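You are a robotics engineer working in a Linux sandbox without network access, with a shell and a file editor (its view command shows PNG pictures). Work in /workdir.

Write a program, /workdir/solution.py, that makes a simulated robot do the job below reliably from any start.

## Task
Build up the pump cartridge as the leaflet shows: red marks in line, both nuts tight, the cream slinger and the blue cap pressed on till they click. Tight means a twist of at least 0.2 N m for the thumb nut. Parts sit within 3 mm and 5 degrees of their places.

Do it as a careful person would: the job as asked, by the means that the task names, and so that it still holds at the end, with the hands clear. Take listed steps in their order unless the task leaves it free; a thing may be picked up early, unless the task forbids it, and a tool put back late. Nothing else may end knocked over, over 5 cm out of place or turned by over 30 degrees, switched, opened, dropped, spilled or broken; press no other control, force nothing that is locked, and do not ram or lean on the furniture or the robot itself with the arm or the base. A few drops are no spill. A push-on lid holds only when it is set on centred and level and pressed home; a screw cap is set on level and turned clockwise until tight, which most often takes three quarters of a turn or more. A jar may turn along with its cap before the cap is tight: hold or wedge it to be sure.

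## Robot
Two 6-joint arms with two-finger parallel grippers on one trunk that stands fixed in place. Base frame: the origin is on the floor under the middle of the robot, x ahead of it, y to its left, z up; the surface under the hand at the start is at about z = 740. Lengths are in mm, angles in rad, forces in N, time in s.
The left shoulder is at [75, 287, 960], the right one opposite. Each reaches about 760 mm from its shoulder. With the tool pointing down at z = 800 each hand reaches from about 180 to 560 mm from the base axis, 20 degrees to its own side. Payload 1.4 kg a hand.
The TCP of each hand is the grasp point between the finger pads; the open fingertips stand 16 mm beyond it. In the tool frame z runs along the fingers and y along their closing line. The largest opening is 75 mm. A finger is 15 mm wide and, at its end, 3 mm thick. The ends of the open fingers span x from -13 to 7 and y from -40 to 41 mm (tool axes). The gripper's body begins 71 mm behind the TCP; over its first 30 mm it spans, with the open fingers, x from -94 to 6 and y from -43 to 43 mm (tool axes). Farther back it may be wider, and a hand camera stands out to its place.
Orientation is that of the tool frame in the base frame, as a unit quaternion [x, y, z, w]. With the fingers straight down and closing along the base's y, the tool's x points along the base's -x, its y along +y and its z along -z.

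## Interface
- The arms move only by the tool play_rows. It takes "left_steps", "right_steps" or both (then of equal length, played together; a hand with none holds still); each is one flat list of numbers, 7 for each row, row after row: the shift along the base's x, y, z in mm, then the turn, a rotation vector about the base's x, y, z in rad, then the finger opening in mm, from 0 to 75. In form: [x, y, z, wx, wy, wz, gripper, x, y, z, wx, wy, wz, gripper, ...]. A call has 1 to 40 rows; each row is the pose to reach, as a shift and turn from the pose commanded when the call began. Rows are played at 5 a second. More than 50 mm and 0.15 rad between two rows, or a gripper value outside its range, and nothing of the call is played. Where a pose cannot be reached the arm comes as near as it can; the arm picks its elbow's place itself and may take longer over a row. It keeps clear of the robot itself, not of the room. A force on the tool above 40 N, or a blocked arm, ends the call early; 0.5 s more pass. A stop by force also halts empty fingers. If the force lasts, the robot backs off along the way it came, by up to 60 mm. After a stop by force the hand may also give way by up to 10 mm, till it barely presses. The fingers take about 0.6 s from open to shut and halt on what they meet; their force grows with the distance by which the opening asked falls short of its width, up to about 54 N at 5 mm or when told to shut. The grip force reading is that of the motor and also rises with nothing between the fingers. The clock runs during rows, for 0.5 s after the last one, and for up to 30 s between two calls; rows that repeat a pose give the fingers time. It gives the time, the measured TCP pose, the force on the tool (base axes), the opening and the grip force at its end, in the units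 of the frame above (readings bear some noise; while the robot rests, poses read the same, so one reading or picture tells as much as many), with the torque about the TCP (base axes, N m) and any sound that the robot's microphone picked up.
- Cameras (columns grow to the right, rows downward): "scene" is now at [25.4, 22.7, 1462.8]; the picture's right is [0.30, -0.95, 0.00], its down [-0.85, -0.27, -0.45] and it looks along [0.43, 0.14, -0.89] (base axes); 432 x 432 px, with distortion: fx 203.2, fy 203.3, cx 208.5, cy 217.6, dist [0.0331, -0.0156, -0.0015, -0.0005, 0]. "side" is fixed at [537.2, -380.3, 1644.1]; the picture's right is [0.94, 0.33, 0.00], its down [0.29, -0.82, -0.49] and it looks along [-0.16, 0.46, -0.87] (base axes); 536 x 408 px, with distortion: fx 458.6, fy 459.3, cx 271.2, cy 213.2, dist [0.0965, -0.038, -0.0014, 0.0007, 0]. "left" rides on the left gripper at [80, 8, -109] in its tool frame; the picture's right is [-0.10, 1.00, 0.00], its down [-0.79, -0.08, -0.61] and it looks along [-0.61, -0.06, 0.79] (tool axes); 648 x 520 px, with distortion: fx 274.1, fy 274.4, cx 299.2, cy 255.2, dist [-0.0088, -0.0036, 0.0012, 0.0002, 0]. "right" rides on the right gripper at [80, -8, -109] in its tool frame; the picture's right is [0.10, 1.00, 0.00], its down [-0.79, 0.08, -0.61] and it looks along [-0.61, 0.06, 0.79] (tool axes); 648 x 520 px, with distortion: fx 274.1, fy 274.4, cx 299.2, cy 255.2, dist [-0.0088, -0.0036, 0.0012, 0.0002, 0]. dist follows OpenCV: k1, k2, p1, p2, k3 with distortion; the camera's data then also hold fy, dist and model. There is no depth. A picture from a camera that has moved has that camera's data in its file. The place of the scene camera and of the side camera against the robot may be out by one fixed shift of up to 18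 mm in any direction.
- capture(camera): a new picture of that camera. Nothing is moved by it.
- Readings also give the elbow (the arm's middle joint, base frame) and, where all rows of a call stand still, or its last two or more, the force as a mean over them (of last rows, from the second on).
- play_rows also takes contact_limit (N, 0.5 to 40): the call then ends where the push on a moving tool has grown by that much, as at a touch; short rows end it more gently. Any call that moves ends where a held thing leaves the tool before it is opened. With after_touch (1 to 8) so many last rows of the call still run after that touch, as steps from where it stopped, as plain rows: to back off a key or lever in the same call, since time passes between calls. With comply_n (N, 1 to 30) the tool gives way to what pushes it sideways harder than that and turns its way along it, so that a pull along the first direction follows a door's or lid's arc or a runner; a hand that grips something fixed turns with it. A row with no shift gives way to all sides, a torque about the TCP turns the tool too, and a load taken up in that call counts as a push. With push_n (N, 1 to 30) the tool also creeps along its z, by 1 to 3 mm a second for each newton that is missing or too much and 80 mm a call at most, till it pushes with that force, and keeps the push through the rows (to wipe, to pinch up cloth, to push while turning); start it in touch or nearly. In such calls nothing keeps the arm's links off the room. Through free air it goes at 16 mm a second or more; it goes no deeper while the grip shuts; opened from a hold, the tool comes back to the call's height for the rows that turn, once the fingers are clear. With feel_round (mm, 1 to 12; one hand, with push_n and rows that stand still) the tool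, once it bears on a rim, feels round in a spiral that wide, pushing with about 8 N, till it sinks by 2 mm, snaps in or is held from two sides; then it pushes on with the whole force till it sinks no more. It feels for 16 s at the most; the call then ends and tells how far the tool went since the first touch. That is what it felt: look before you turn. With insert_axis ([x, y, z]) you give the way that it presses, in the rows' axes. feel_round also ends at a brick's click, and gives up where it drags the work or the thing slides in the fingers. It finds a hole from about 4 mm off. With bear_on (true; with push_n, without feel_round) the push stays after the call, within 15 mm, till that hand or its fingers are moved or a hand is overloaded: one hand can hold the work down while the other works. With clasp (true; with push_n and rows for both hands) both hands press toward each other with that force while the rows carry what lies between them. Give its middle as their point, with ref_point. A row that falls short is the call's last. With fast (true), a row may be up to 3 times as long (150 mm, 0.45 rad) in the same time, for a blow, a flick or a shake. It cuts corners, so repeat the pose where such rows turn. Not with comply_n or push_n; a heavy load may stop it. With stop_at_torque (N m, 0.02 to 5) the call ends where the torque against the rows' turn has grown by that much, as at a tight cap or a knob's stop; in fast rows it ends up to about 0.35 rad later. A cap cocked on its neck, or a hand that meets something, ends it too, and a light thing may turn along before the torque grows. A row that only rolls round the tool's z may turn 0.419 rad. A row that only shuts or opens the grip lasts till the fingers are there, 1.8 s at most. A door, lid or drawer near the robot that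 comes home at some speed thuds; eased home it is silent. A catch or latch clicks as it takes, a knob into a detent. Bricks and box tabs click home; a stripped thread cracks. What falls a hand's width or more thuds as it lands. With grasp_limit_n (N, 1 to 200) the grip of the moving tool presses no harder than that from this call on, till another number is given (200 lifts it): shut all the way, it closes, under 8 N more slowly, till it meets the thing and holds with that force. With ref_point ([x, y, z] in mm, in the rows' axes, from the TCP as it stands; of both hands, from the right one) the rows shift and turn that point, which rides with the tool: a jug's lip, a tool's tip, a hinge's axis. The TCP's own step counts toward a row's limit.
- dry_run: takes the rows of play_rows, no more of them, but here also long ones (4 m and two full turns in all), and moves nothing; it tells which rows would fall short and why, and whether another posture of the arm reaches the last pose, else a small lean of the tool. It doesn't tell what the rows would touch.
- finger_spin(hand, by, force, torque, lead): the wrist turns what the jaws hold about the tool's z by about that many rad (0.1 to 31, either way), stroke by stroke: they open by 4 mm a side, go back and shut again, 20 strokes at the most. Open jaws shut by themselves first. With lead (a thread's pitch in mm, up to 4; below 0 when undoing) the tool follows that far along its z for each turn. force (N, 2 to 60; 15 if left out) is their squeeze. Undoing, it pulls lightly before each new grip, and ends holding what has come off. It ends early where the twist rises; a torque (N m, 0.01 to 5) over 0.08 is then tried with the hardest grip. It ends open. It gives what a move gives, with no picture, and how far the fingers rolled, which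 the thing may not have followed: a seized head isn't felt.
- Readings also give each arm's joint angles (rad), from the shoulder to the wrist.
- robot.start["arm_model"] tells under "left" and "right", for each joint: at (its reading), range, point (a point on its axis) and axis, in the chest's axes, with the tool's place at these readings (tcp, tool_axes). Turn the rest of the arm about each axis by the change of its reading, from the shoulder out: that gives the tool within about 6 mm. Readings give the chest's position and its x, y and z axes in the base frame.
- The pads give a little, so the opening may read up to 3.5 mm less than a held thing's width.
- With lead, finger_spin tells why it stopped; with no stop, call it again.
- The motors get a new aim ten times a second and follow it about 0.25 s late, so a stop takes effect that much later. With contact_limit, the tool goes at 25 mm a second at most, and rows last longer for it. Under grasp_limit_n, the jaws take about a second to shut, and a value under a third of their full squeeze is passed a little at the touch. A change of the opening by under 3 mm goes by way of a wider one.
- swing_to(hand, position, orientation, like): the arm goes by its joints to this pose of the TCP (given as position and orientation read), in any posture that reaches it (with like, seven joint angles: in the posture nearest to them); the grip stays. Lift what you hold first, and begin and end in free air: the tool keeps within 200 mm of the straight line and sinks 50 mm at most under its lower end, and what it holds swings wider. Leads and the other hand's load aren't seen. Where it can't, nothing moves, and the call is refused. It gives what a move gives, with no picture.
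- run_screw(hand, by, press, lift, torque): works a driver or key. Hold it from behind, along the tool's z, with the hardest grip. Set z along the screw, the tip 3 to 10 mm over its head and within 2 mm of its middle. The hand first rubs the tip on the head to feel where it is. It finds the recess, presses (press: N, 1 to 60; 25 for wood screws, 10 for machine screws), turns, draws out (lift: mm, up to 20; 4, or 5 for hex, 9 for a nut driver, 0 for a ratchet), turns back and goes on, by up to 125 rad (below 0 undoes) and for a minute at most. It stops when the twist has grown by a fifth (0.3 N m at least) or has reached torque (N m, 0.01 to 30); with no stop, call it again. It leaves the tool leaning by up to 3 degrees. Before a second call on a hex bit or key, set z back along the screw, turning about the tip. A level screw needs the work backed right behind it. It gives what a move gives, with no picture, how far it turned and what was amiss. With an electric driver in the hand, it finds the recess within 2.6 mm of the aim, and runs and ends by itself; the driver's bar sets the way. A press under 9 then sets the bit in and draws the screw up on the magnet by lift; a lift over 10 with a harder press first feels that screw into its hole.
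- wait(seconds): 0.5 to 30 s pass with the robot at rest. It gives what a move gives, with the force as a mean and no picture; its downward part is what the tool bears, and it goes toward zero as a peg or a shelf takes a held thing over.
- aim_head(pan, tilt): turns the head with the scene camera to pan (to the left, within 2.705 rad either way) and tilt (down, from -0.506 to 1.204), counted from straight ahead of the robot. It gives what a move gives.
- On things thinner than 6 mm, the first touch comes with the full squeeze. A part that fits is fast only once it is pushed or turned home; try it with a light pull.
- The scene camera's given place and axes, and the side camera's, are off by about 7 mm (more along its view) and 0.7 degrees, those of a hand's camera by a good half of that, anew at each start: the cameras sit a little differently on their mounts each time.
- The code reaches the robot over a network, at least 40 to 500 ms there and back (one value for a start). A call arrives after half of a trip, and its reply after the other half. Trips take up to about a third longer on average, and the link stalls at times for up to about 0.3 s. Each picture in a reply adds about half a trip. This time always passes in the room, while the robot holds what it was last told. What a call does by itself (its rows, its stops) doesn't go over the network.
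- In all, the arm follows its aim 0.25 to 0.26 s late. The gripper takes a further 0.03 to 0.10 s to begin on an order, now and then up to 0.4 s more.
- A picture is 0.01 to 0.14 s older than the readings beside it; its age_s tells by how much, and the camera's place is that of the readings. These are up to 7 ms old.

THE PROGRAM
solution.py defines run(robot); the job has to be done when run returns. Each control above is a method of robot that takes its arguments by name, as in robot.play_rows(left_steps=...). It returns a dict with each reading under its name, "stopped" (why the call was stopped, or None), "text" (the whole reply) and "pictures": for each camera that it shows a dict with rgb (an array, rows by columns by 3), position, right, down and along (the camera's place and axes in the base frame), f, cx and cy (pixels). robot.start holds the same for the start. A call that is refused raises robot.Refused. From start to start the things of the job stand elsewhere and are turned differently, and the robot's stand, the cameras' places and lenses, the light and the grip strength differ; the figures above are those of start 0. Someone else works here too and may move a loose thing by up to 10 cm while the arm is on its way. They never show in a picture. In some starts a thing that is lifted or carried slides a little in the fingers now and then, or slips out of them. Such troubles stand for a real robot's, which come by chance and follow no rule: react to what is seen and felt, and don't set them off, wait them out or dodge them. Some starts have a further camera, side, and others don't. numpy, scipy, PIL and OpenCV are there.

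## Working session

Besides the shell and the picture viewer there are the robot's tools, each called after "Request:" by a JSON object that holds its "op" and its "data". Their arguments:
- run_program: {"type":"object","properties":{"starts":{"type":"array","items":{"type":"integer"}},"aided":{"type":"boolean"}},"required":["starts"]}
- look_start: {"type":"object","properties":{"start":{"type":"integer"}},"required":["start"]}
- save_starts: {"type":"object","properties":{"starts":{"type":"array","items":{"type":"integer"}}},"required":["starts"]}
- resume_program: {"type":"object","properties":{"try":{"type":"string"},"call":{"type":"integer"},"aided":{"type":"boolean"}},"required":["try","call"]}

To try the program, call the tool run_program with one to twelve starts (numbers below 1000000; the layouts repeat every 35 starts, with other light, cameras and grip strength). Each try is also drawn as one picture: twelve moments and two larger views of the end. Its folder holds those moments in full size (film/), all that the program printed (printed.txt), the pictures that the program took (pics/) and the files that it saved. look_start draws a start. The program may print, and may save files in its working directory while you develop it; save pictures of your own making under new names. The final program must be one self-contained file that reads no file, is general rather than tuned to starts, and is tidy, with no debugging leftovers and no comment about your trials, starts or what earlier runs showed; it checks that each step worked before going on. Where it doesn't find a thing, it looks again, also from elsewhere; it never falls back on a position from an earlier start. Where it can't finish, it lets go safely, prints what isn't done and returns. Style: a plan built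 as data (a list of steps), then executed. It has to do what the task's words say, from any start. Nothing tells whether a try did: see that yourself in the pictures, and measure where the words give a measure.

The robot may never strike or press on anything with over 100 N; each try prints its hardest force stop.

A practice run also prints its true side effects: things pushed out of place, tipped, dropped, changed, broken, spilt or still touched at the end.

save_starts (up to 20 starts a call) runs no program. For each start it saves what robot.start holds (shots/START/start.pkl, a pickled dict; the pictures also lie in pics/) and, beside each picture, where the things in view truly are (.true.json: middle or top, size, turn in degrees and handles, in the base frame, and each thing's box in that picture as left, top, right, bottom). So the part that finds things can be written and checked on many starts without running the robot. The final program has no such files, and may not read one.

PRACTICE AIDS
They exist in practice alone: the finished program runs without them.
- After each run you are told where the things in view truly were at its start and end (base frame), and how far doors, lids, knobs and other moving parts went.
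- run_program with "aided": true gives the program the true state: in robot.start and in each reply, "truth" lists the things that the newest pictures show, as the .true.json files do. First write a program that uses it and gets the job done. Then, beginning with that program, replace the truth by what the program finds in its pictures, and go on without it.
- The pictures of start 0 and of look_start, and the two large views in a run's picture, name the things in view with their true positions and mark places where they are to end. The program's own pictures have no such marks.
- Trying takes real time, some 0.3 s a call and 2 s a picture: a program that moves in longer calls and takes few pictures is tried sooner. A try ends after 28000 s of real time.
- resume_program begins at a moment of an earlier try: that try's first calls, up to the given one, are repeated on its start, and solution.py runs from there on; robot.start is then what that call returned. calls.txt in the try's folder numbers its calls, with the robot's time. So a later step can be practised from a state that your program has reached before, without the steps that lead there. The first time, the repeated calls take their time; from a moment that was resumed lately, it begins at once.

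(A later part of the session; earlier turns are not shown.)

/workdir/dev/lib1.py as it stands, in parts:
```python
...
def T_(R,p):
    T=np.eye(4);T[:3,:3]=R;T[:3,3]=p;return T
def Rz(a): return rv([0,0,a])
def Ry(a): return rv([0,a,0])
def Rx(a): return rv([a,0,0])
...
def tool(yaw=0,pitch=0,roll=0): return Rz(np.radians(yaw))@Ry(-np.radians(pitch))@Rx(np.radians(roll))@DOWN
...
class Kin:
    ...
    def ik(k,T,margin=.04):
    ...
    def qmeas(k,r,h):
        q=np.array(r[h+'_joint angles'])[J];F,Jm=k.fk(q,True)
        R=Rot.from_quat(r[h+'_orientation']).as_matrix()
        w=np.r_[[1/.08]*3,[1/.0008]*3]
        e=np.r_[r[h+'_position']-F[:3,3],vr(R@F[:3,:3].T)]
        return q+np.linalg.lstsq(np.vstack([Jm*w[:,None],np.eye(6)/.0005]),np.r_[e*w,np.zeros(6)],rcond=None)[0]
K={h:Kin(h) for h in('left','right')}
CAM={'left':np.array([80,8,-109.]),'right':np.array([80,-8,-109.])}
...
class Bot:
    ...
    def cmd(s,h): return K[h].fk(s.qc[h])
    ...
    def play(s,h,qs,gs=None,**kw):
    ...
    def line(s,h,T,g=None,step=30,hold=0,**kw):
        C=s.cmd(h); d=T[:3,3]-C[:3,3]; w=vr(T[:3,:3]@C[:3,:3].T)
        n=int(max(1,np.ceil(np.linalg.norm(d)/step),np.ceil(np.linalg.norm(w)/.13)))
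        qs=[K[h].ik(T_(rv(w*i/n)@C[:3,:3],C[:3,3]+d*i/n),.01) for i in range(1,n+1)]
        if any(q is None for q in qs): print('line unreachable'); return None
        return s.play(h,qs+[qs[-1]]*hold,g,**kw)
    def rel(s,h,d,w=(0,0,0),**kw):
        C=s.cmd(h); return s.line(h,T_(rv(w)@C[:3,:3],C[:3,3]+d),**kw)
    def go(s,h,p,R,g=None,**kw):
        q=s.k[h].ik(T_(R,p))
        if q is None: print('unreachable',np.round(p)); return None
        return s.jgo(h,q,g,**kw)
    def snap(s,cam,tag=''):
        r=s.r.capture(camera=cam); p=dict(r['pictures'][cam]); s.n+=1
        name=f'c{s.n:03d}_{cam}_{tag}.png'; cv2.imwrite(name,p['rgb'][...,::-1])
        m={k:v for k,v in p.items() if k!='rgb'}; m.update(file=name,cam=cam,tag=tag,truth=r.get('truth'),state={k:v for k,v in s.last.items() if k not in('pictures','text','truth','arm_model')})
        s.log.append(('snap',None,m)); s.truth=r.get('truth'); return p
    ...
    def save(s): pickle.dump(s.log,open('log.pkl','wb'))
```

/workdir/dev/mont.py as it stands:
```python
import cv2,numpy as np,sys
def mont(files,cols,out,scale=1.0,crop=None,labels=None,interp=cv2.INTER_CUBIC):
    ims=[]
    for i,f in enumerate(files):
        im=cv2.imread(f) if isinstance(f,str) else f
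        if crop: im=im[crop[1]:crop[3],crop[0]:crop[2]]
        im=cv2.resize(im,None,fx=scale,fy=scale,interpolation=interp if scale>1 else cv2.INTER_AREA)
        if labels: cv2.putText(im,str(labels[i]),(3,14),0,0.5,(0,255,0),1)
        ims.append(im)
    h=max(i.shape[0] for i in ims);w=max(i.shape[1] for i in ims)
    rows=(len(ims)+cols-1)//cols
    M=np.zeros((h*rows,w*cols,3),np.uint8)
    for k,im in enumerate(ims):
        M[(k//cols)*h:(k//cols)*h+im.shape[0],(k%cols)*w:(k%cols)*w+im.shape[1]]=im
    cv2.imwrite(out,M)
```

```bash
cd /workdir; cat runs/006_start1/out.txt
```

```text
wait [   0.0    0.0    0.0] [  -0.3   -0.1    4.0] [  -0.6   11.3    1.0   -5.6   -0.3   -4.0] [   0.3    1.4   -0.1] 6.3
wait [   0.0    0.0    0.0] [  -0.3   -0.1    4.0] [  -0.6   11.3    1.0   -5.6   -0.3   -4.0] [   0.2    0.7   -0.6] 8.3
wait [   0.0    0.0    0.0] [  -0.3   -0.1    3.9] [  -0.6   11.1    0.9   -5.5   -0.3   -4.0] [   0.3    0.2    0.0] 10.3
wait [   0.0    0.0    0.0] [  -0.4   -0.1    3.8] [  -0.8   10.9    0.7   -5.5   -0.3   -4.0] [  -0.4    0.1    0.9] 12.3
wait [   0.0    0.0    0.0] [  -0.4   -0.0    3.8] [  -0.6   11.0    0.6   -5.6   -0.3   -4.0] [   0.4    0.2    1.1] 14.3
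wait [   0.0    0.0    0.0] [  -0.4   -0.0    3.7] [  -0.6   11.6   -0.9   -3.9   -0.3   -4.0] [   0.4   -0.1    0.8] 16.2
hold1 [   0.0    0.0    0.0] [  -0.4   -0.0    3.7] [  -0.5   11.5   -0.9   -4.1   -0.0   -3.9] [  -0.6    0.3    0.8] 17.4
hold1 [   0.0    0.0    0.0] [  -0.4   -0.0    3.7] [  -0.5   10.8   -0.3   -4.4   -0.0   -3.9] [  -0.9   -0.3   -0.1] 18.6
hold1 [   0.0    0.0    0.0] [  -0.5   -0.0    3.6] [  -0.7   10.6   -0.5   -4.4    0.0   -4.0] [  -0.1   -0.1    1.4] 19.8
hold1 [   0.0    0.0    0.0] [  -0.5    0.1    3.6] [  -0.5   10.7   -0.6   -4.5   -0.0   -3.9] [  -0.5    1.1    0.6] 21.0
hold1 [   0.0    0.0    0.0] [  -0.5    0.1    3.6] [  -0.7   10.7   -0.6   -4.5   -0.1   -3.4] [   0.0    1.4    0.1] 22.2
hold1 [   0.0    0.0    0.0] [  -0.6   -0.0    3.7] [  -1.2   11.0   -0.6   -4.5   -0.7   -3.6] [  -0.7    0.8    0.1] 23.4
hold8 [   0.0    0.0    0.0] [  -0.6   -0.0    3.7] [  -1.2   11.0   -0.6   -4.5   -0.7   -3.6] [   0.2   -0.3    0.0] 25.9
hold8 [   0.0    0.0    0.0] [  -0.6    0.1    3.6] [  -1.1   10.8   -0.7   -4.5   -0.7   -3.5] [  -0.8    0.1    0.6] 28.6
hold8 [   0.0    0.0    0.0] [  -0.7    0.1    3.5] [  -1.7   10.7   -0.9   -4.5   -1.9   -3.8] [   1.4    0.7    0.1] 31.2
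hold8 [   0.0    0.0    0.0] [  -0.7    0.1    3.5] [  -1.7   10.7   -0.9   -4.5   -1.9   -3.8] [   0.2    0.5    0.3] 33.8
hold8 [   0.0    0.0    0.0] [  -0.7    0.1    3.4] [  -1.7   10.5   -1.0   -4.3   -1.9   -3.8] [  -0.7    0.4    1.2] 36.3
hold8 [   0.0    0.0    0.0] [  -0.7    0.2    3.4] [  -1.6   10.6   -1.1   -4.4   -2.0   -3.7] [   0.1    0.8   -0.2] 38.9
dz [  -0.0    0.0   -1.0] [  -0.6   -0.3    1.4] [  -2.1    6.2    1.1   -4.2   -1.9   -3.9] [   0.5   -0.5    0.0] 40.1
dz [  -0.0    0.0   -2.0] [  -0.1   -0.7    0.6] [  -2.0    4.8    4.3   -5.7   -2.0   -3.9] [  -0.7   -0.2    1.0] 41.2
dz [  -0.0    0.0   -3.0] [   0.0   -0.6   -1.1] [  -1.7    4.4    2.0   -2.5   -2.0   -3.1] [   0.5    1.2   -0.7] 42.4
dz [  -0.0    0.0   -4.0] [  -0.4   -0.4   -2.2] [  -2.0    5.7   -0.5   -1.1   -2.0   -3.9] [   0.0    0.1    1.1] 43.5
dz [  -0.0    0.0   -5.0] [  -0.3   -1.2   -2.8] [  -3.1    4.9    2.6   -2.5   -1.7   -4.2] [  -0.7    0.4   -0.2] 44.7
dz [  -0.0    0.0   -6.0] [   1.0   -0.5   -3.5] [   0.5    5.7    3.1   -2.1   -2.0   -3.0] [  -0.3    0.1    0.3] 45.8
dz [  -0.0    0.0   -7.0] [   0.1   -1.5   -4.5] [  -2.9    4.5    4.5   -2.9   -1.7   -4.2] [   0.4    0.5    1.1] 46.9
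dz [  -0.0    0.0   -8.0] [   0.2   -1.1   -5.9] [  -2.3    4.8    2.8   -1.8   -2.0   -3.9] [  -0.4   -0.1    0.8] 48.1
dz [  -0.0    0.0   -9.0] [  -0.3   -0.8   -7.1] [  -2.6    4.9    1.2   -1.4   -1.9   -4.0] [  -0.3    0.4    0.6] 49.3
dz [  -0.0    0.0  -10.0] [  -0.4   -0.7   -7.6] [  -2.6    7.4   -0.2   -1.5   -1.9   -4.0] [   1.7   -1.2    0.3] 50.5
dz [  -0.0    0.0  -11.0] [  -0.3   -0.8   -9.1] [  -2.6    4.9    1.2   -2.3   -2.1   -4.1] [   1.6   -2.5   -0.1] 51.6
dz [  -0.0    0.0  -12.0] [  -0.7   -0.4  -10.4] [  -2.7    5.2   -0.7   -1.7   -2.0   -4.1] [   0.3   -1.0    0.7] 52.8
dz [   0.0    0.0  -13.0] [  -0.2   -0.7  -11.4] [  -2.4    3.8    1.9   -2.6   -2.2   -4.0] [  -0.3    0.5    0.8] 53.9
dz [   0.0    0.0  -14.0] [  -0.3   -0.6  -12.2] [  -2.3    5.6    0.0   -1.2   -2.0   -3.9] [  -0.2    0.2   -0.4] 55.1
dz [   0.0    0.0  -15.0] [   0.1   -0.6  -12.8] [  -1.5    5.4    1.8   -2.5   -1.9   -3.0] [   0.1    0.5   -0.2] 56.2
dz [   0.0    0.0  -16.0] [  -0.3   -1.5  -13.3] [  -3.7    6.0    3.2   -2.9   -1.5   -3.2] [   0.0    0.7    1.5] 57.5
dx [   0.5    0.0  -16.0] [   0.1   -1.1  -13.3] [  -3.5    7.8    0.4   -1.6   -2.0   -3.7] [  -0.6   -0.4    0.9] 58.7
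dx [   1.0    0.0  -16.0] [   0.3   -0.6  -14.2] [  -3.3    6.2   -1.5   -0.9   -2.1   -2.9] [  -0.6    0.0   -0.3] 59.8
dx [   1.5    0.0  -16.0] [   0.3   -0.6  -14.2] [  -4.2    7.5   -3.4   -0.2   -2.1   -3.8] [  -1.1    0.9   -0.1] 61.0
dx [   2.0    0.0  -16.0] [   0.6    0.3  -15.2] [  -2.3    4.4   -3.8   -1.7   -0.2   -2.4] [  -1.1    0.9    0.3] 62.1
dx [   2.5    0.0  -16.0] [   0.8    0.1  -15.2] [  -3.3    6.0   -6.0    0.6   -0.4   -3.3] [  -1.8    1.6    0.5] 63.4
dx [   3.0    0.0  -16.0] [   1.0    0.2  -15.1] [  -3.3    7.4   -7.8    1.2   -0.1   -4.1] [  -1.6    0.5    0.5] 64.5
dx [   3.5    0.0  -16.0] [   2.5    0.2  -15.1] [  -1.7    5.8   -5.3    1.5   -0.5   -2.1] [  -1.7    0.7   -0.3] 65.7
dx [   4.0    0.0  -16.0] [   2.6    0.1  -15.1] [  -3.1    7.0   -7.0    2.4   -1.8   -3.2] [  -1.7    0.9    0.3] 66.8
dx [   4.5    0.0  -16.0] [   3.1   -0.3  -15.3] [  -3.7    6.2   -6.3    3.2   -1.9   -4.1] [  -0.5    0.8   -0.4] 68.0
dx [   5.0    0.0  -16.0] [   3.2   -0.3  -15.3] [  -4.5    7.4   -8.2    4.0   -1.9   -4.9] [  -0.9    1.6    0.0] 69.1
dx [   5.5    0.0  -16.0] [   4.1   -1.0  -15.7] [  -5.1    4.5   -5.1    3.8   -2.1   -5.8] [  -0.7    0.2    0.9] 70.3
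dx [   6.0    0.0  -16.0] [   4.9   -0.6  -15.0] [  -3.9    5.9   -4.4    2.1   -2.0   -3.2] [  -1.1    0.1   -1.0] 71.4
dzslow [   6.0    0.0  -18.0] [   5.0   -0.6  -16.0] [  -3.6    6.4   -0.8   -2.7   -2.1   -5.1] [  -0.8   -0.9    0.2] 74.0
dzslow [   6.0    0.0  -20.0] [   5.7   -1.3  -17.8] [  -3.7    4.2    3.2   -3.2   -2.0   -3.1] [   0.1    0.0    0.7] 76.5
dzslow [   6.0    0.0  -22.0] [   5.7   -1.0  -19.5] [  -3.3    4.6    4.2   -5.3   -2.2   -3.0] [   0.7    0.3    0.2] 79.1
dzslow [   6.0    0.0  -24.0] [   5.4   -0.6  -21.8] [  -3.1    4.5    2.4   -5.1   -2.0   -2.9] [  -0.4   -0.1    0.4] 81.7
dzslow [   6.0    0.0  -26.0] [   5.8   -1.2  -22.8] [  -3.4    5.8    5.0   -6.3   -2.0   -3.0] [  -0.7    0.0    1.2] 84.3
dzslow [   6.0    0.0  -28.0] [   6.1   -1.7  -25.3] [  -3.6    4.5    5.6   -4.3   -1.9   -3.1] [   1.2    0.0   -0.2] 86.8
dyslow [   6.0    1.0  -28.0] [   5.5   -0.7  -26.4] [  -4.5    1.6    5.1   -4.0   -1.8   -4.7] [   0.0   -0.6    0.8] 89.4
dyslow [   6.0    2.0  -28.0] [   5.0    1.1  -27.6] [  -4.0   -0.4    2.2   -2.9   -1.9   -5.1] [   0.7   -0.2   -0.5] 91.9
dyslow [   6.0    3.0  -28.0] [   5.7    1.9  -28.2] [  -3.2   -3.2    4.0   -2.0   -1.8   -3.8] [  -0.1   -1.0    0.0] 94.5
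dyslow [   6.0    4.0  -28.0] [   5.4    3.6  -28.8] [  -2.1   -5.2    3.8   -3.5   -1.3   -3.4] [   0.6   -1.1    0.0] 97.1
dyslow [   6.0    5.0  -28.0] [   4.9    4.4  -29.1] [  -3.7   -6.9    5.0   -5.4   -2.0   -5.1] [   0.2   -0.8   -0.4] 99.6
dyslow [   6.0    6.0  -28.0] [   4.5    5.2  -29.5] [  -5.0   -7.8    4.4   -4.7   -2.2   -6.7] [   0.8   -1.1    0.1] 102.3
dyslow [   6.0    7.0  -28.0] [   5.1    6.1  -29.9] [  -4.0  -10.1    6.4   -4.3   -2.2   -5.6] [   0.3   -1.6    0.8] 104.8
dyslow [   6.0    8.0  -28.0] [   4.4    7.7  -29.4] [  -4.1   -6.4    2.6   -4.5   -2.0   -5.5] [   1.0   -1.3   -0.7] 107.4
other [   6.0    8.0  -28.0] [   4.4    7.7  -29.4] [  -4.1   -6.4    2.6   -4.5   -2.0   -5.5] [   0.8   -1.0   -0.6] 108.6
other [   6.0    8.0  -28.0] [   4.5    7.7  -29.4] [  -4.0   -6.5    2.7   -4.4   -2.1   -5.5] [   1.5   -1.9   -0.8] 109.8
other [   6.0    8.0  -28.0] [   4.5    7.7  -29.4] [  -4.0   -6.1    2.4   -4.3   -2.1   -5.5] [   0.6   -0.3    0.3] 110.9
other [   6.0    8.0  -28.0] [   4.5    7.8  -29.4] [  -3.9   -6.1    2.3   -4.3   -2.2   -5.4] [   1.5   -1.9   -0.3] 112.1
grip [   6.0    8.0  -28.0] [   4.7    8.2  -28.8] [  -1.7   -1.0   -2.8   -0.3   -0.1   -5.3] [  -1.1    1.1   -0.5] 114.0
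grip [   6.0    8.0  -28.0] [   4.7    8.4  -28.5] [  -1.7   -1.1   -1.4   -2.3    0.3   -0.1] [  -1.3    0.9   -0.7] 115.8
grip [   6.0    8.0  -28.0] [   4.7    8.5  -28.4] [  -1.7   -1.1   -1.3   -2.9    0.1   -0.1] [  -0.9    0.7   -0.4] 117.5
grip [   6.0    8.0  -28.0] [   4.8    8.4  -28.4] [  -1.7   -1.2   -1.0   -2.7    0.1   -0.1] [  -1.4    1.4    0.0] 119.4
```

```bash
cd /workdir; python3 - <<'E'
import sys,glob;sys.path.insert(0,'dev')
from mont import *
R='runs/004_start0/'
a=cv2.imread(R+'c006_left_stand.png')[::-1,::-1][260:440,220:460]
b=cv2.imread(R+'c007_left_stand.png')[::-1,::-1][250:430,220:460]
c=cv2.imread(R+'c005_left_stand.png')[::-1,::-1][240:420,230:470]
d=cv2.imread(R+'c002_left_leaf.png')[::-1,::-1][190:370,100:340]
mont([a,b,c,d],2,'v/a.png',4)
E
```

```text
(no output)
```

View /workdir/v/a.png

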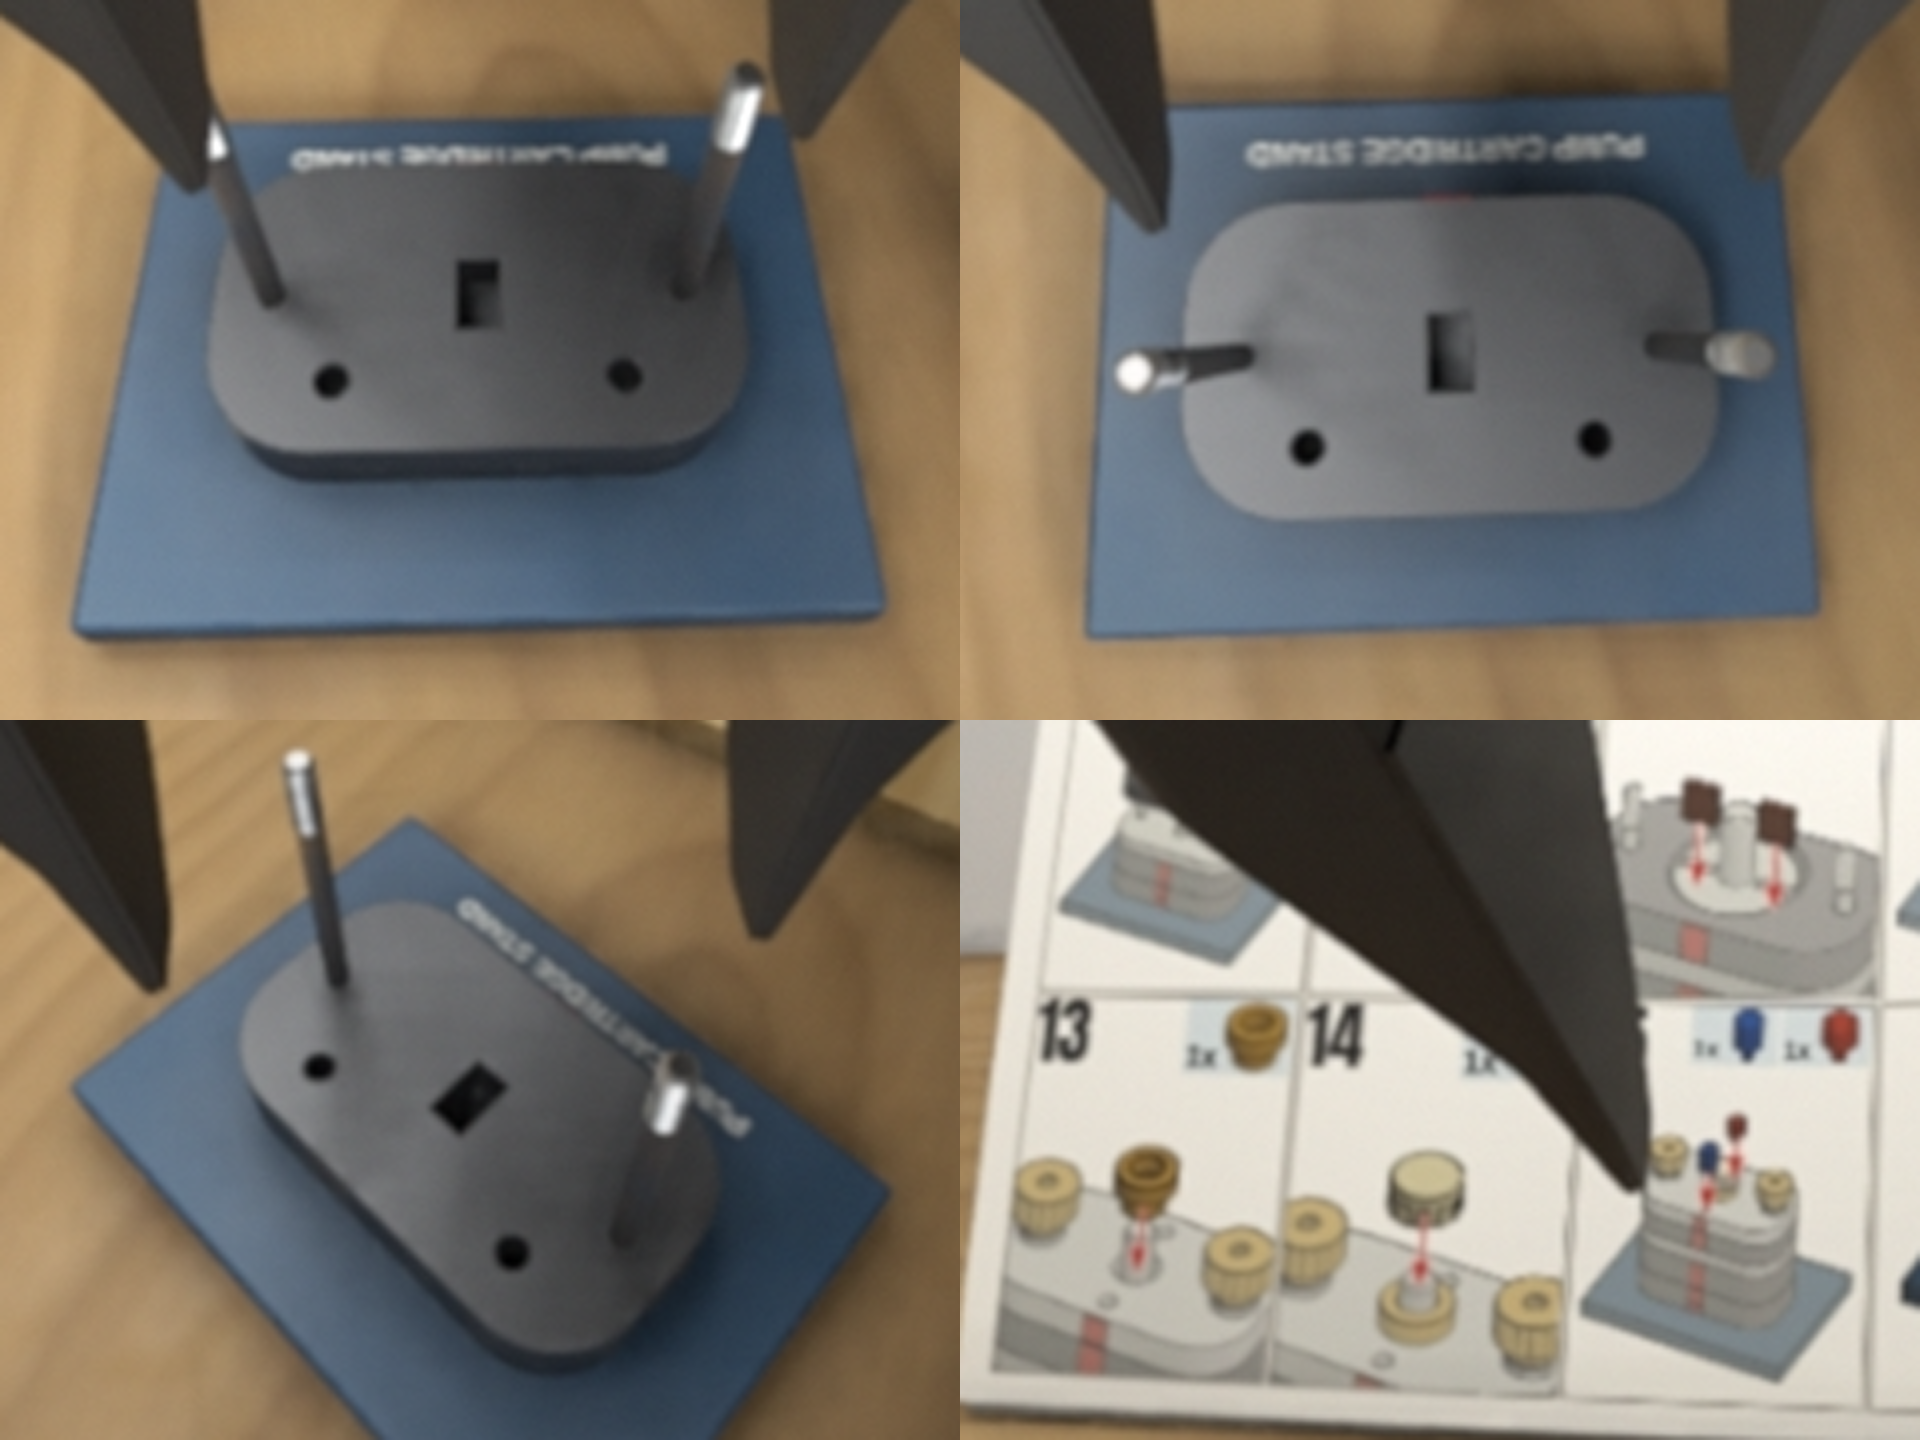

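```bash
cd /workdir; cat > solution.py <<'E'
import sys; sys.path.insert(0,'/workdir/dev')
from lib1 import *
def run(robot):
    b=Bot(robot)
    tr={t['name']:t for t in robot.start['truth']}
    S=np.array(tr['cartridge stand']['centre']);yaw0=tr['cartridge stand']['yaw']
    rng=np.random.default_rng(1)
    park={'left':[280,380,1000],'right':[280,-380,1000]}
    try:
        b.go('right',park['right'],tool(0))
        for h in ('left','right'):
            n=0;s=K[h].s
            az=np.degrees(np.arctan2(S[1]-s*300,S[0]-60))
            while n<30:
                yaw=az+rng.uniform(-110,110);R=Rz(np.radians(az))@Ry(-rng.uniform(-.2,.6))@Rx(rng.uniform(-.35,.35))@Rz(-np.radians(az))@tool(yaw)
                a=np.radians(37.6-rng.uniform(14,25));v=np.array([-np.sin(a),rng.uniform(-.4,.4),np.cos(a)]);v/=np.linalg.norm(v)
                p=np.array([S[0],S[1],770])-R@(CAM[h]+v*rng.uniform(220,340))
                if p[2]<885 or p[0]<290 or K[h].ik(T_(R,p),.1) is None: continue
                b.go(h,p,R,hold=1);b.snap(h,'stand');n+=1
            b.go(h,[300,s*200,960],tool(0));b.go(h,park[h],tool(0))
        h='left'
        R=tool(yaw0,20);p=np.array([S[0],S[1],775])+Rz(np.radians(yaw0))@[6,0,0]
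        b.go(h,p+[0,0,130],R,hold=1); b.snap(h,'pre')
        b.line(h,T_(R,p+[0,0,30]),step=10); b.snap(h,'pre')
        b.line(h,T_(R,p),step=5); b.snap(h,'pre')
        r=b.play(h,[b.qc[h]]*5,0);print(r['left_opening'],r['left_gripper_force'],r['left_force']); b.snap(h,'grip')
        for d in [[-5,0,0]]*6+[[0,0,5]]*6+[[0,0,-5]]*6:
            r=b.rel(h,d,step=2,hold=2);print(b.cmd(h)[:3,3].round(1),r['left_position'],r['left_force'],r['left_opening'])
            if d[2]>=0: b.snap(h,'mv');print([(t['centre'],t['yaw'],t['tilt']) for t in b.truth if 'stand' in t['name']])
        b.play(h,[b.qc[h]]*4,75);b.rel(h,[0,0,130])
    finally: b.save()
E
```

```text
(no output)
```

Request:
{"op": "run_program", "data": {"starts": [0,26], "aided": true}}

```text
start 0: the program ran to its end; ended at 258 s after 165 calls; force stops 0; side effects: none; picture: runs/007_start0/film.png
truly, at the start (base frame, mm): cartridge stand middle [396.0, 71.0, 794.0], turned -15.0 degrees; thick stator ring middle [267.0, 303.0, 766.0], turned -92.0 degrees; middle plate middle [440.0, 534.0, 754.0], turned 21.0 degrees; thin stator ring middle [281.0, 512.0, 760.0], turned -12.0 degrees; end cover middle [402.0, 312.0, 761.0], turned -94.0 degrees; tall rotor middle [585.0, 510.0, 766.0], turned 71.0 degrees; short rotor middle [502.0, 404.0, 777.0], turned 86.0 degrees; long vane middle [298.0, -101.0, 760.0], turned -93.0 degrees; short vane middle [619.0, -187.0, 748.0], turned 14.0 degrees; dowel pin middle [363.0, -105.0, 759.0], turned -93.0 degrees; clamp washer middle [357.0, -215.0, 764.0], turned -93.0 degrees; long vane middle [295.0, -156.0, 760.0], turned -93.0 degrees; short vane middle [224.0, -186.0, 748.0], turned 10.0 degrees; dowel pin middle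 [360.0, -160.0, 759.0], turned -93.0 degrees; clamp washer middle [354.0, -269.0, 764.0], turned -93.0 degrees; bearing bush middle [262.0, 91.0, 748.0], turned 19.0 degrees
truly, at the end (base frame, mm): cartridge stand middle [376.0, 78.0, 794.0], turned -11.0 degrees; thick stator ring middle [267.0, 303.0, 766.0], turned -92.0 degrees; middle plate middle [440.0, 534.0, 754.0], turned 21.0 degrees; thin stator ring middle [281.0, 512.0, 760.0], turned -12.0 degrees; end cover middle [402.0, 312.0, 761.0], turned -94.0 degrees; tall rotor middle [585.0, 510.0, 766.0], turned 71.0 degrees; short rotor middle [502.0, 404.0, 777.0], turned 86.0 degrees; long vane middle [298.0, -101.0, 760.0], turned -93.0 degrees; short vane middle [619.0, -187.0, 748.0], turned 14.0 degrees; dowel pin middle [363.0, -105.0, 759.0], turned -93.0 degrees; clamp washer middle [357.0, -215.0, 764.0], turned -93.0 degrees; long vane middle [295.0, -156.0, 760.0], turned -93.0 degrees; short vane middle [224.0, -186.0, 748.0], turned 10.0 degrees; dowel pin middle [360.0, -160.0, 759.0], turned -93.0 degrees; clamp washer middle [354.0, -269.0, 764.0], turned -93.0 degrees; bearing bush middle [262.0, 91.0, 748.0], turned 19.0 degrees
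60.7 53.8 [0.1, -0.8, 1.7]
[396.8  69.4 775. ] [402.5, 66.2, 779.3] [1.6, -1.3, 1.4] 60.7
[([396.0, 71.0, 794.0], -15.0, 0)]
[391.8  69.4 775. ] [401.7, 65.5, 779.3] [3.5, -2.2, 0.3] 60.6
[([396.0, 71.0, 794.0], -15.0, 0)]
[386.8  69.4 775. ] [400.8, 64.8, 779.2] [3.7, -2.0, 0.7] 60.6
[([396.0, 71.0, 794.0], -15.0, 0)]
[381.8  69.4 775. ] [400.3, 64.6, 779.3] [5.9, -1.7, -0.6] 60.6
[([396.0, 71.0, 794.0], -15.0, 0)]
[376.8  69.4 775. ] [400.0, 64.6, 779.4] [6.6, -2.3, -0.2] 60.4
[([396.0, 71.0, 794.0], -15.0, 0)]
[371.8  69.4 775. ] [399.4, 64.7, 779.2] [7.9, -2.2, -0.1] 60.3
[([396.0, 71.0, 794.0], -15.0, 0)]
[371.8  69.4 780. ] [399.0, 65.1, 779.4] [8.4, -2.5, -2.0] 60.3
[([396.0, 71.0, 794.0], -15.0, 0)]
[371.8  69.4 785. ] [398.1, 65.1, 779.7] [9.2, -1.6, -5.8] 60.3
[([396.0, 71.0, 794.0], -15.0, 0)]
[371.8  69.4 790. ] [395.9, 66.3, 779.9] [7.8, -1.5, -5.9] 60.2
[([393.0, 72.0, 794.0], -14.0, 0)]
[371.8  69.4 795. ] [391.8, 67.9, 780.4] [8.3, -2.9, -9.3] 60.0
[([389.0, 73.0, 794.0], -12.0, 0)]
[371.8  69.4 800. ] [387.3, 70.2, 780.5] [7.5, -3.6, -8.5] 59.9
[([384.0, 75.0, 794.0], -12.0, 0)]
[371.8  69.4 805. ] [380.1, 73.4, 781.0] [6.3, -2.3, -11.4] 59.9
[([376.0, 78.0, 794.0], -11.0, 0)]
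[371.8  69.4 800. ] [380.5, 73.0, 780.8] [6.2, -2.0, -9.1] 59.9
[371.8  69.4 795. ] [380.9, 72.7, 780.9] [7.2, -2.2, -5.8] 59.9
[371.8  69.4 790. ] [380.9, 72.6, 780.6] [6.1, -2.1, -2.2] 59.9
[371.8  69.4 785. ] [381.0, 72.6, 780.4] [4.4, -1.4, 0.1] 59.9
[371.8  69.4 780. ] [381.0, 72.5, 780.4] [5.8, -3.8, -0.1] 59.9
[371.8  69.4 775. ] [380.7, 72.4, 779.5] [1.9, 0.5, 2.5] 59.9

start 26: the program ran to its end; ended at 243 s after 165 calls; force stops 0; side effects: none; picture: runs/007_start26/film.png
truly, at the start (base frame, mm): cartridge stand middle [341.0, 77.0, 794.0], turned 7.0 degrees; thick stator ring middle [239.0, 262.0, 759.0], turned 150.0 degrees; middle plate middle [492.0, 545.0, 760.0], turned 154.0 degrees; thin stator ring middle [259.0, 560.0, 762.0], turned 71.0 degrees; end cover middle [484.0, 421.0, 761.0], turned -38.0 degrees; tall rotor middle [529.0, 195.0, 766.0], turned -118.0 degrees; short rotor middle [259.0, 452.0, 777.0], turned 41.0 degrees; long vane middle [281.0, -90.0, 760.0], turned -90.0 degrees; short vane middle [455.0, 24.0, 748.0], turned -54.0 degrees; dowel pin middle [346.0, -90.0, 759.0], turned -90.0 degrees; clamp washer middle [346.0, -200.0, 764.0], turned -90.0 degrees; long vane middle [281.0, -145.0, 760.0], turned -90.0 degrees; short vane middle [206.0, -96.0, 748.0], turned 100.0 degrees; dowel pin middle [346.0, -145.0, 759.0], turned -90.0 degrees; clamp washer middle [346.0, -255.0, 764.0], turned -90.0 degrees; bearing bush middle [460.0, 163.0, 748.0], turned 79.0 degrees
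truly, at the end (base frame, mm): cartridge stand middle [313.0, 88.0, 794.0], turned 9.0 degrees; thick stator ring middle [239.0, 262.0, 759.0], turned 150.0 degrees; middle plate middle [492.0, 545.0, 760.0], turned 154.0 degrees; thin stator ring middle [259.0, 560.0, 762.0], turned 71.0 degrees; end cover middle [484.0, 421.0, 761.0], turned -38.0 degrees; tall rotor middle [529.0, 195.0, 766.0], turned -118.0 degrees; short rotor middle [259.0, 452.0, 777.0], turned 41.0 degrees; long vane middle [281.0, -90.0, 760.0], turned -90.0 degrees; short vane middle [455.0, 24.0, 748.0], turned -54.0 degrees; dowel pin middle [346.0, -90.0, 759.0], turned -90.0 degrees; clamp washer middle [346.0, -200.0, 764.0], turned -90.0 degrees; long vane middle [281.0, -145.0, 760.0], turned -90.0 degrees; short vane middle [206.0, -96.0, 748.0], turned 100.0 degrees; dowel pin middle [346.0, -145.0, 759.0], turned -90.0 degrees; clamp washer middle [346.0, -255.0, 764.0], turned -90.0 degrees; bearing bush middle [460.0, 163.0, 748.0], turned 79.0 degrees
60.1 52.6 [-0.4, -1.9, 0.7]
[342.   77.7 775. ] [347.8, 73.0, 777.0] [2.4, -2.7, 1.1] 60.1
[([341.0, 77.0, 794.0], 7.0, 0)]
[337.   77.7 775. ] [346.9, 72.0, 777.1] [3.8, -2.6, -0.2] 60.1
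[([341.0, 77.0, 794.0], 7.0, 0)]
[332.   77.7 775. ] [346.2, 71.6, 777.1] [4.6, -3.7, -0.4] 60.1
[([341.0, 77.0, 794.0], 7.0, 0)]
[327.   77.7 775. ] [345.6, 71.2, 777.3] [6.1, -4.0, -0.4] 60.1
[([341.0, 78.0, 794.0], 7.0, 0)]
[322.   77.7 775. ] [345.0, 71.5, 777.3] [7.2, -4.3, -0.2] 60.1
[([341.0, 78.0, 794.0], 7.0, 0)]
[317.   77.7 775. ] [344.1, 71.5, 777.4] [9.0, -4.8, -0.5] 60.1
[([341.0, 78.0, 794.0], 7.0, 0)]
[317.   77.7 780. ] [343.8, 71.8, 777.7] [10.0, -4.6, -4.4] 60.1
[([341.0, 78.0, 794.0], 7.0, 0)]
[317.   77.7 785. ] [342.0, 72.5, 777.7] [9.9, -4.1, -5.1] 59.9
[([339.0, 78.0, 794.0], 7.0, 0)]
[317.   77.7 790. ] [336.5, 74.8, 778.0] [7.5, -2.9, -8.7] 59.9
[([333.0, 80.0, 794.0], 7.0, 0)]
[317.   77.7 795. ] [329.3, 77.5, 778.2] [6.2, -2.2, -11.0] 59.9
[([326.0, 83.0, 794.0], 9.0, 0)]
[317.   77.7 800. ] [324.7, 79.6, 778.8] [4.7, -1.1, -12.1] 59.9
[([320.0, 84.0, 794.0], 9.0, 0)]
[317.   77.7 805. ] [318.3, 82.3, 779.7] [4.9, -1.2, -13.2] 59.9
[([313.0, 87.0, 795.0], 9.0, 1)]
[317.   77.7 800. ] [318.6, 81.9, 779.4] [4.6, -0.4, -10.6] 59.9
[317.   77.7 795. ] [319.0, 81.6, 779.1] [3.7, -1.0, -5.9] 59.9
[317.   77.7 790. ] [319.1, 81.5, 778.8] [2.3, 0.7, -3.2] 59.9
[317.   77.7 785. ] [319.1, 81.7, 778.4] [2.1, 1.3, 0.1] 59.9
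[317.   77.7 780. ] [319.1, 81.6, 778.1] [1.1, 1.1, 0.7] 59.9
[317.   77.7 775. ] [319.1, 81.6, 777.7] [-1.0, 4.1, 4.6] 59.9
```

```bash
cd /workdir; ls -l --time-style=full-iso runs/007_start*/c001* runs/007_start*/log.pkl | cut -c25-; mkdir -p src; cat > src/a_geometry.py <<'E'
import cv2
import numpy as np

# ---------------------------------------------------------------- geometry

DEG = np.pi / 180
UP = np.array([0.0, 0.0, 1.0])


def rot(vector):
    return cv2.Rodrigues(np.asarray(vector, float))[0]


def rotvec(R):
    v = np.array([R[2, 1] - R[1, 2], R[0, 2] - R[2, 0], R[1, 0] - R[0, 1]]) / 2
    sin, cos = np.linalg.norm(v), (np.trace(R) - 1) / 2
    if sin < 1e-6:
        return v if cos > 0 else cv2.Rodrigues(R)[0].ravel()
    return v * np.arctan2(sin, cos) / sin


def rot_z(angle):
    c, s = np.cos(angle), np.sin(angle)
    return np.array([[c, -s, 0], [s, c, 0], [0, 0, 1]])


def pose(p=(0, 0, 0), R=None):
    T = np.eye(4)
    T[:3, 3] = p
    if R is not None:
        T[:3, :3] = R
    return T


def flat(x, y, z, yaw=0.0):
    return pose((x, y, z), rot_z(yaw))


def inv(T):
    return pose(-T[:3, :3].T @ T[:3, 3], T[:3, :3].T)


def apply(T, points):
    return np.asarray(points) @ T[:3, :3].T + T[:3, 3]


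def twist(d):
    """The small motion with shift d[:3] and turn d[3:]."""
    return pose(d[:3], rot(d[3:]))


def untwist(T):
    return np.r_[T[:3, 3], rotvec(T[:3, :3])]


def skew(v):
    return np.array([[0, -v[2], v[1]], [v[2], 0, -v[0]], [-v[1], v[0], 0]])


def adjoint(T):
    """Carries a small motion from the frame T into the frame that T is given in."""
    A = np.zeros((6, 6))
    A[:3, :3] = A[3:, 3:] = T[:3, :3]
    A[:3, 3:] = skew(T[:3, 3]) @ T[:3, :3]
    return A


def shifted(T, shift):
    return pose(shift) @ T


def raised(T, height):
    return shifted(T, UP * height)


def yaw_of(T):
    return np.arctan2(T[1, 0] - T[0, 1], T[0, 0] + T[1, 1])


def tilt_of(T):
    return np.arccos(np.clip(T[2, 2], -1, 1))


def wrap(angle, period=2 * np.pi):
    return (angle + period / 2) % period - period / 2


def unit(v):
    return v / np.maximum(np.linalg.norm(v, axis=-1, keepdims=True), 1e-9)


def circle(diameter, x=0.0, y=0.0):
    a = np.linspace(0, 2 * np.pi, 32 if diameter > 15 else 20, endpoint=False)
    return np.c_[x + diameter / 2 * np.cos(a), y + diameter / 2 * np.sin(a)]


def oblong(length, width, radius=0.0, x=0.0, y=0.0):
    arc = np.linspace(0, np.pi / 2, 10) if radius else [0]
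    return np.array([[x + sx * (length / 2 - radius) + radius * np.cos(a + k * np.pi / 2),
                      y + sy * (width / 2 - radius) + radius * np.sin(a + k * np.pi / 2)]
                     for k, (sx, sy) in enumerate([(1, 1), (-1, 1), (-1, -1), (1, -1)]) for a in arc])


def along(outline, step):
    """Evenly spread points on a closed outline, with the outline's direction at each."""
    sides = np.roll(outline, -1, 0) - outline
    ends = np.r_[0, np.cumsum(np.linalg.norm(sides, axis=1))]
    count = max(int(ends[-1] / step), 16)
    s = (np.arange(count) + 0.5) * ends[-1] / count
    k = np.searchsorted(ends, s) - 1
    return outline[k] + unit(sides)[k] * (s - ends[k])[:, None], unit(sides)[k]


class Prism:
    """A convex outline drawn up from z0 to z1, with holes in its top."""

    def __init__(self, outline, z0, z1, holes=(), step=1.0):
        self.outline, self.z0, self.z1, self.holes, self.step = outline, z0, z1, holes, step
        sides = unit(np.roll(outline, -1, 0) - outline)
        self.normals = np.c_[sides[:, 1], -sides[:, 0]]
        self.offsets = (self.normals * outline).sum(1)
        self.planes = np.r_[np.c_[self.normals, np.zeros(len(outline))], [UP, -UP]]
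        self.limits = np.r_[self.offsets, z1, -z0]
        self.corners = np.array([[x, y, z] for z in (z0, z1) for x, y in outline])
        self.rims = [along(outline, step)] + [along(hole, min(step, 1.5)) for hole in holes]

    def edges(self, eye):
        """Points on the edges that face the eye, each with its direction and its kind."""
        found = []

        def add(xy, z, direction, kind):
            n = len(xy)
            found.append(np.c_[xy, np.broadcast_to(z, n), direction, np.full(n, kind)])

        xy, d = self.rims[0]
        front = ((eye[:2] - xy) * np.c_[d[:, 1], -d[:, 0]]).sum(1) > 0
        for z, whole, sign, kind in ((self.z1, eye[2] > self.z1, 1, TOP), (self.z0, eye[2] < self.z0, -1, FOOT)):
            keep = front | whole
            add(xy[keep], z, sign * np.c_[d[keep], np.zeros(keep.sum())], kind)
        if eye[2] > self.z1:
            for xy, d in self.rims[1:]:
                add(xy, self.z1, np.c_[d, np.zeros(len(d))], HOLE)
        front = self.normals @ eye[:2] > self.offsets
        z = np.arange(self.z0 + self.step / 2, self.z1, self.step)
        for k in np.nonzero(front != np.roll(front, 1))[0]:
            add(np.tile(self.outline[k], (len(z), 1)), z, np.tile(UP if front[k] else -UP, (len(z), 1)), SIDE)
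        return np.vstack(found)

    def hides(self, points, eye, grow=-0.25):
        """Which of the points have this prism between them and the eye."""
        room = self.limits + grow - self.planes @ eye
        rate = (points - eye) @ self.planes.T
        t = room / np.where(np.abs(rate) < 1e-9, 1e-9, rate)
        enter = np.where(rate < 0, t, 0).max(1)
        leave = np.where(rate >= 0, t, 1).min(1)
        return enter < np.minimum(leave, 1)

    def distance(self, points):
        """How far points lie outside the prism (below zero: inside); never more than the true distance."""
        return (points @ self.planes.T - self.limits).max(-1)


TOP, FOOT, SIDE, HOLE = range(4)
E
cat > dev/vis0.py <<'E'
import sys;sys.path[:0]=['/workdir/dev','/workdir/src']
from a_geometry import *
import pickle,lib1
from lib1 import K
class Pic:
    maps={}
    def __init__(s,d,rgb):
        s.d=d;s.f=np.array([d['f'],d['fy']]);s.c=np.array([d['cx'],d['cy']])
        M=np.array([[d['f'],0,d['cx']],[0,d['fy'],d['cy']],[0,0,1]]);s.size=rgb.shape[1::-1]
        key=(d['f'],d['cx'])
        if key not in s.maps: s.maps[key]=cv2.initUndistortRectifyMap(M,np.array(d['dist'],float),None,M,s.size,cv2.CV_32FC1)
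        s.rgb=cv2.remap(rgb.astype(np.float32),*s.maps[key],cv2.INTER_CUBIC,borderMode=cv2.BORDER_REPLICATE)
        U,_,V=np.linalg.svd(np.array([d['right'],d['down'],d['along']]).T)
        s.T=pose(d['position'],U@V)
    def px(s,P): return P[...,:2]/np.maximum(P[...,2:],1)*s.f+s.c
    def at(s,uv,im=None):
        uv=uv.astype(np.float32);return cv2.remap(s.rgb if im is None else im,uv[...,0],uv[...,1],cv2.INTER_CUBIC,borderMode=cv2.BORDER_REPLICATE)
def load(run,sel=None):
    L=pickle.load(open(f'/workdir/runs/{run}/log.pkl','rb'));out=[]
    for n,_,m in L:
        if n=='snap' and (sel is None or sel(m)):
            p=Pic(m,cv2.imread(f'/workdir/runs/{run}/'+m['file'])[...,::-1]);p.h=m['cam'];p.name=m['file']
            if p.h in K: p.q=K[p.h].qmeas(m['state'],p.h);p.open=m['state'][p.h+'_opening']
            out.append(p)
    return out,L
def edges(model,X):
    eye=inv(X)[:3,3];E=[]
    for i,m in enumerate(model):
        e=m.edges(eye);ok=np.ones(len(e),bool)
        for o in model:
            if o is not m: ok&=~o.hides(e[:,:3],eye)
        E.append(np.c_[e[ok],np.full(ok.sum(),i)])
    return np.vstack(E)
def proj(p,X,E):
    P=apply(X,E[:,:3]);uv=p.px(P);t=unit(p.px(P+.1*E[:,3:6]@X[:3,:3].T)-uv);n=np.c_[-t[:,1],t[:,0]]
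    g=np.c_[n*p.f/P[:,2:],-(n*(uv-p.c)).sum(1)/P[:,2]]@X[:3,:3]
    return uv,n,np.c_[g,np.cross(E[:,:3],g)]
def peaks(p,uv,n,R,im=None):
    s=np.arange(-R-1,R+1.01,.5)
    prof=p.at(uv[:,None]+n[:,None]*s[None,:,None],im)
    g=np.linalg.norm(prof[:,2:]-prof[:,:-2],axis=2);s=s[1:-1]
    a,b,c=g[:,:-2],g[:,1:-1],g[:,2:]
    pk=(b>=a)&(b>c);off=s[1:-1]+.25*(a-c)/np.minimum(a-2*b+c,-1e-6)*pk
    return off,b*pk
def fit(p,model,X,sig=(20,20,20,.2,.2,.2),radii=(14,10,7,5,3,2,2),thr=5,gam=1,mask=None):
    im=cv2.GaussianBlur((np.maximum(p.rgb,0)/128)**gam*128/gam,(0,0),.6);X0=X;W0=np.diag(1/np.array(sig,float)**2)
    for R in radii:
        E=edges(model,X);uv,n,Jm=proj(p,X,E)
        ok=(uv>3).all(1)&(uv<np.array(p.size)-4).all(1)
        if mask is not None: ok&=mask[np.clip(uv[:,1].astype(int),0,519),np.clip(uv[:,0].astype(int),0,647)]==0
        E,uv,n,Jm=E[ok],uv[ok],n[ok],Jm[ok]
        if len(E)<5: return X,0,None
        off,g=peaks(p,uv,n,R,im);d=np.zeros(6);e0=untwist(inv(X0)@X)
        for sc in (R*.6,R*.35,R*.2):
            r=off-(Jm@d)[:,None];w=g*g/(g*g+thr**2*4)*(g>thr*.6)/(1+(r/sc)**2)**2
            k=w.argmax(1);i=np.arange(len(k));w=w[i,k];o=off[i,k]
            H=Jm.T@(Jm*w[:,None])/max(sc,.5)**2
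            d=np.linalg.solve(H+W0,Jm.T@(w*o)/max(sc,.5)**2-W0@e0)
        X=X@twist(d)
    return X,w.mean(),dict(E=E,uv=uv+n*o[:,None],n=n,w=w,H=H,r=o-Jm@d,J=Jm)
def draw(p,items,scale=3,box=None,pad=12):
    uv=np.vstack([p.px(apply(X,edges(m,X)[:,:3])) for m,X in items])
    if box is None: box=np.r_[np.maximum(uv.min(0)-pad,0),np.minimum(uv.max(0)+pad,p.size)].astype(int)
    elif np.ndim(box)==0:
        c=(uv.min(0)+uv.max(0))/2;c=np.clip(c,box/2,np.array(p.size)-box/2);box=np.r_[c-box/2,c-box/2].astype(int)+[0,0,box,box]
    im=cv2.resize(np.clip(p.rgb[box[1]:box[3],box[0]:box[2],::-1],0,255).astype(np.uint8),None,fx=scale,fy=scale,interpolation=cv2.INTER_CUBIC)
    for u in (uv-box[:2]+.5)*scale-.5: cv2.circle(im,tuple(np.round(u).astype(int)),0 if scale<5 else 1,(0,255,0),-1)
    return im[::-1,::-1].copy()
E
python3 - <<'E'
import sys;sys.path.insert(0,'dev')
from vis0 import *
from mont import *
P,L=load('007_start0',lambda m:m['tag']=='stand')
def stand(a=10,b=30):
    return [Prism(oblong(150,110),0,a,step=3),Prism(oblong(104,60,22),a,b,[circle(7,28,18),circle(7,-28,18),oblong(9,15)],step=2)]+[Prism(circle(5.5,x),b,107.5,step=2) for x in(-39,39)]
W=flat(396,71,740,-15*DEG)
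mont([draw(p,[(stand(),inv(p.T)@W)],1.5,260) for p in P[::4]],5,'v/a.png')
E
```

```text
 434692 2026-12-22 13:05:30.320104521 +0000 runs/007_start0/c001_left_stand.png
 696668 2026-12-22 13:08:27.824111009 +0000 runs/007_start0/log.pkl
 433457 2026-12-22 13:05:30.132104514 +0000 runs/007_start26/c001_left_stand.png
 698913 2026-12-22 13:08:25.140110911 +0000 runs/007_start26/log.pkl
```

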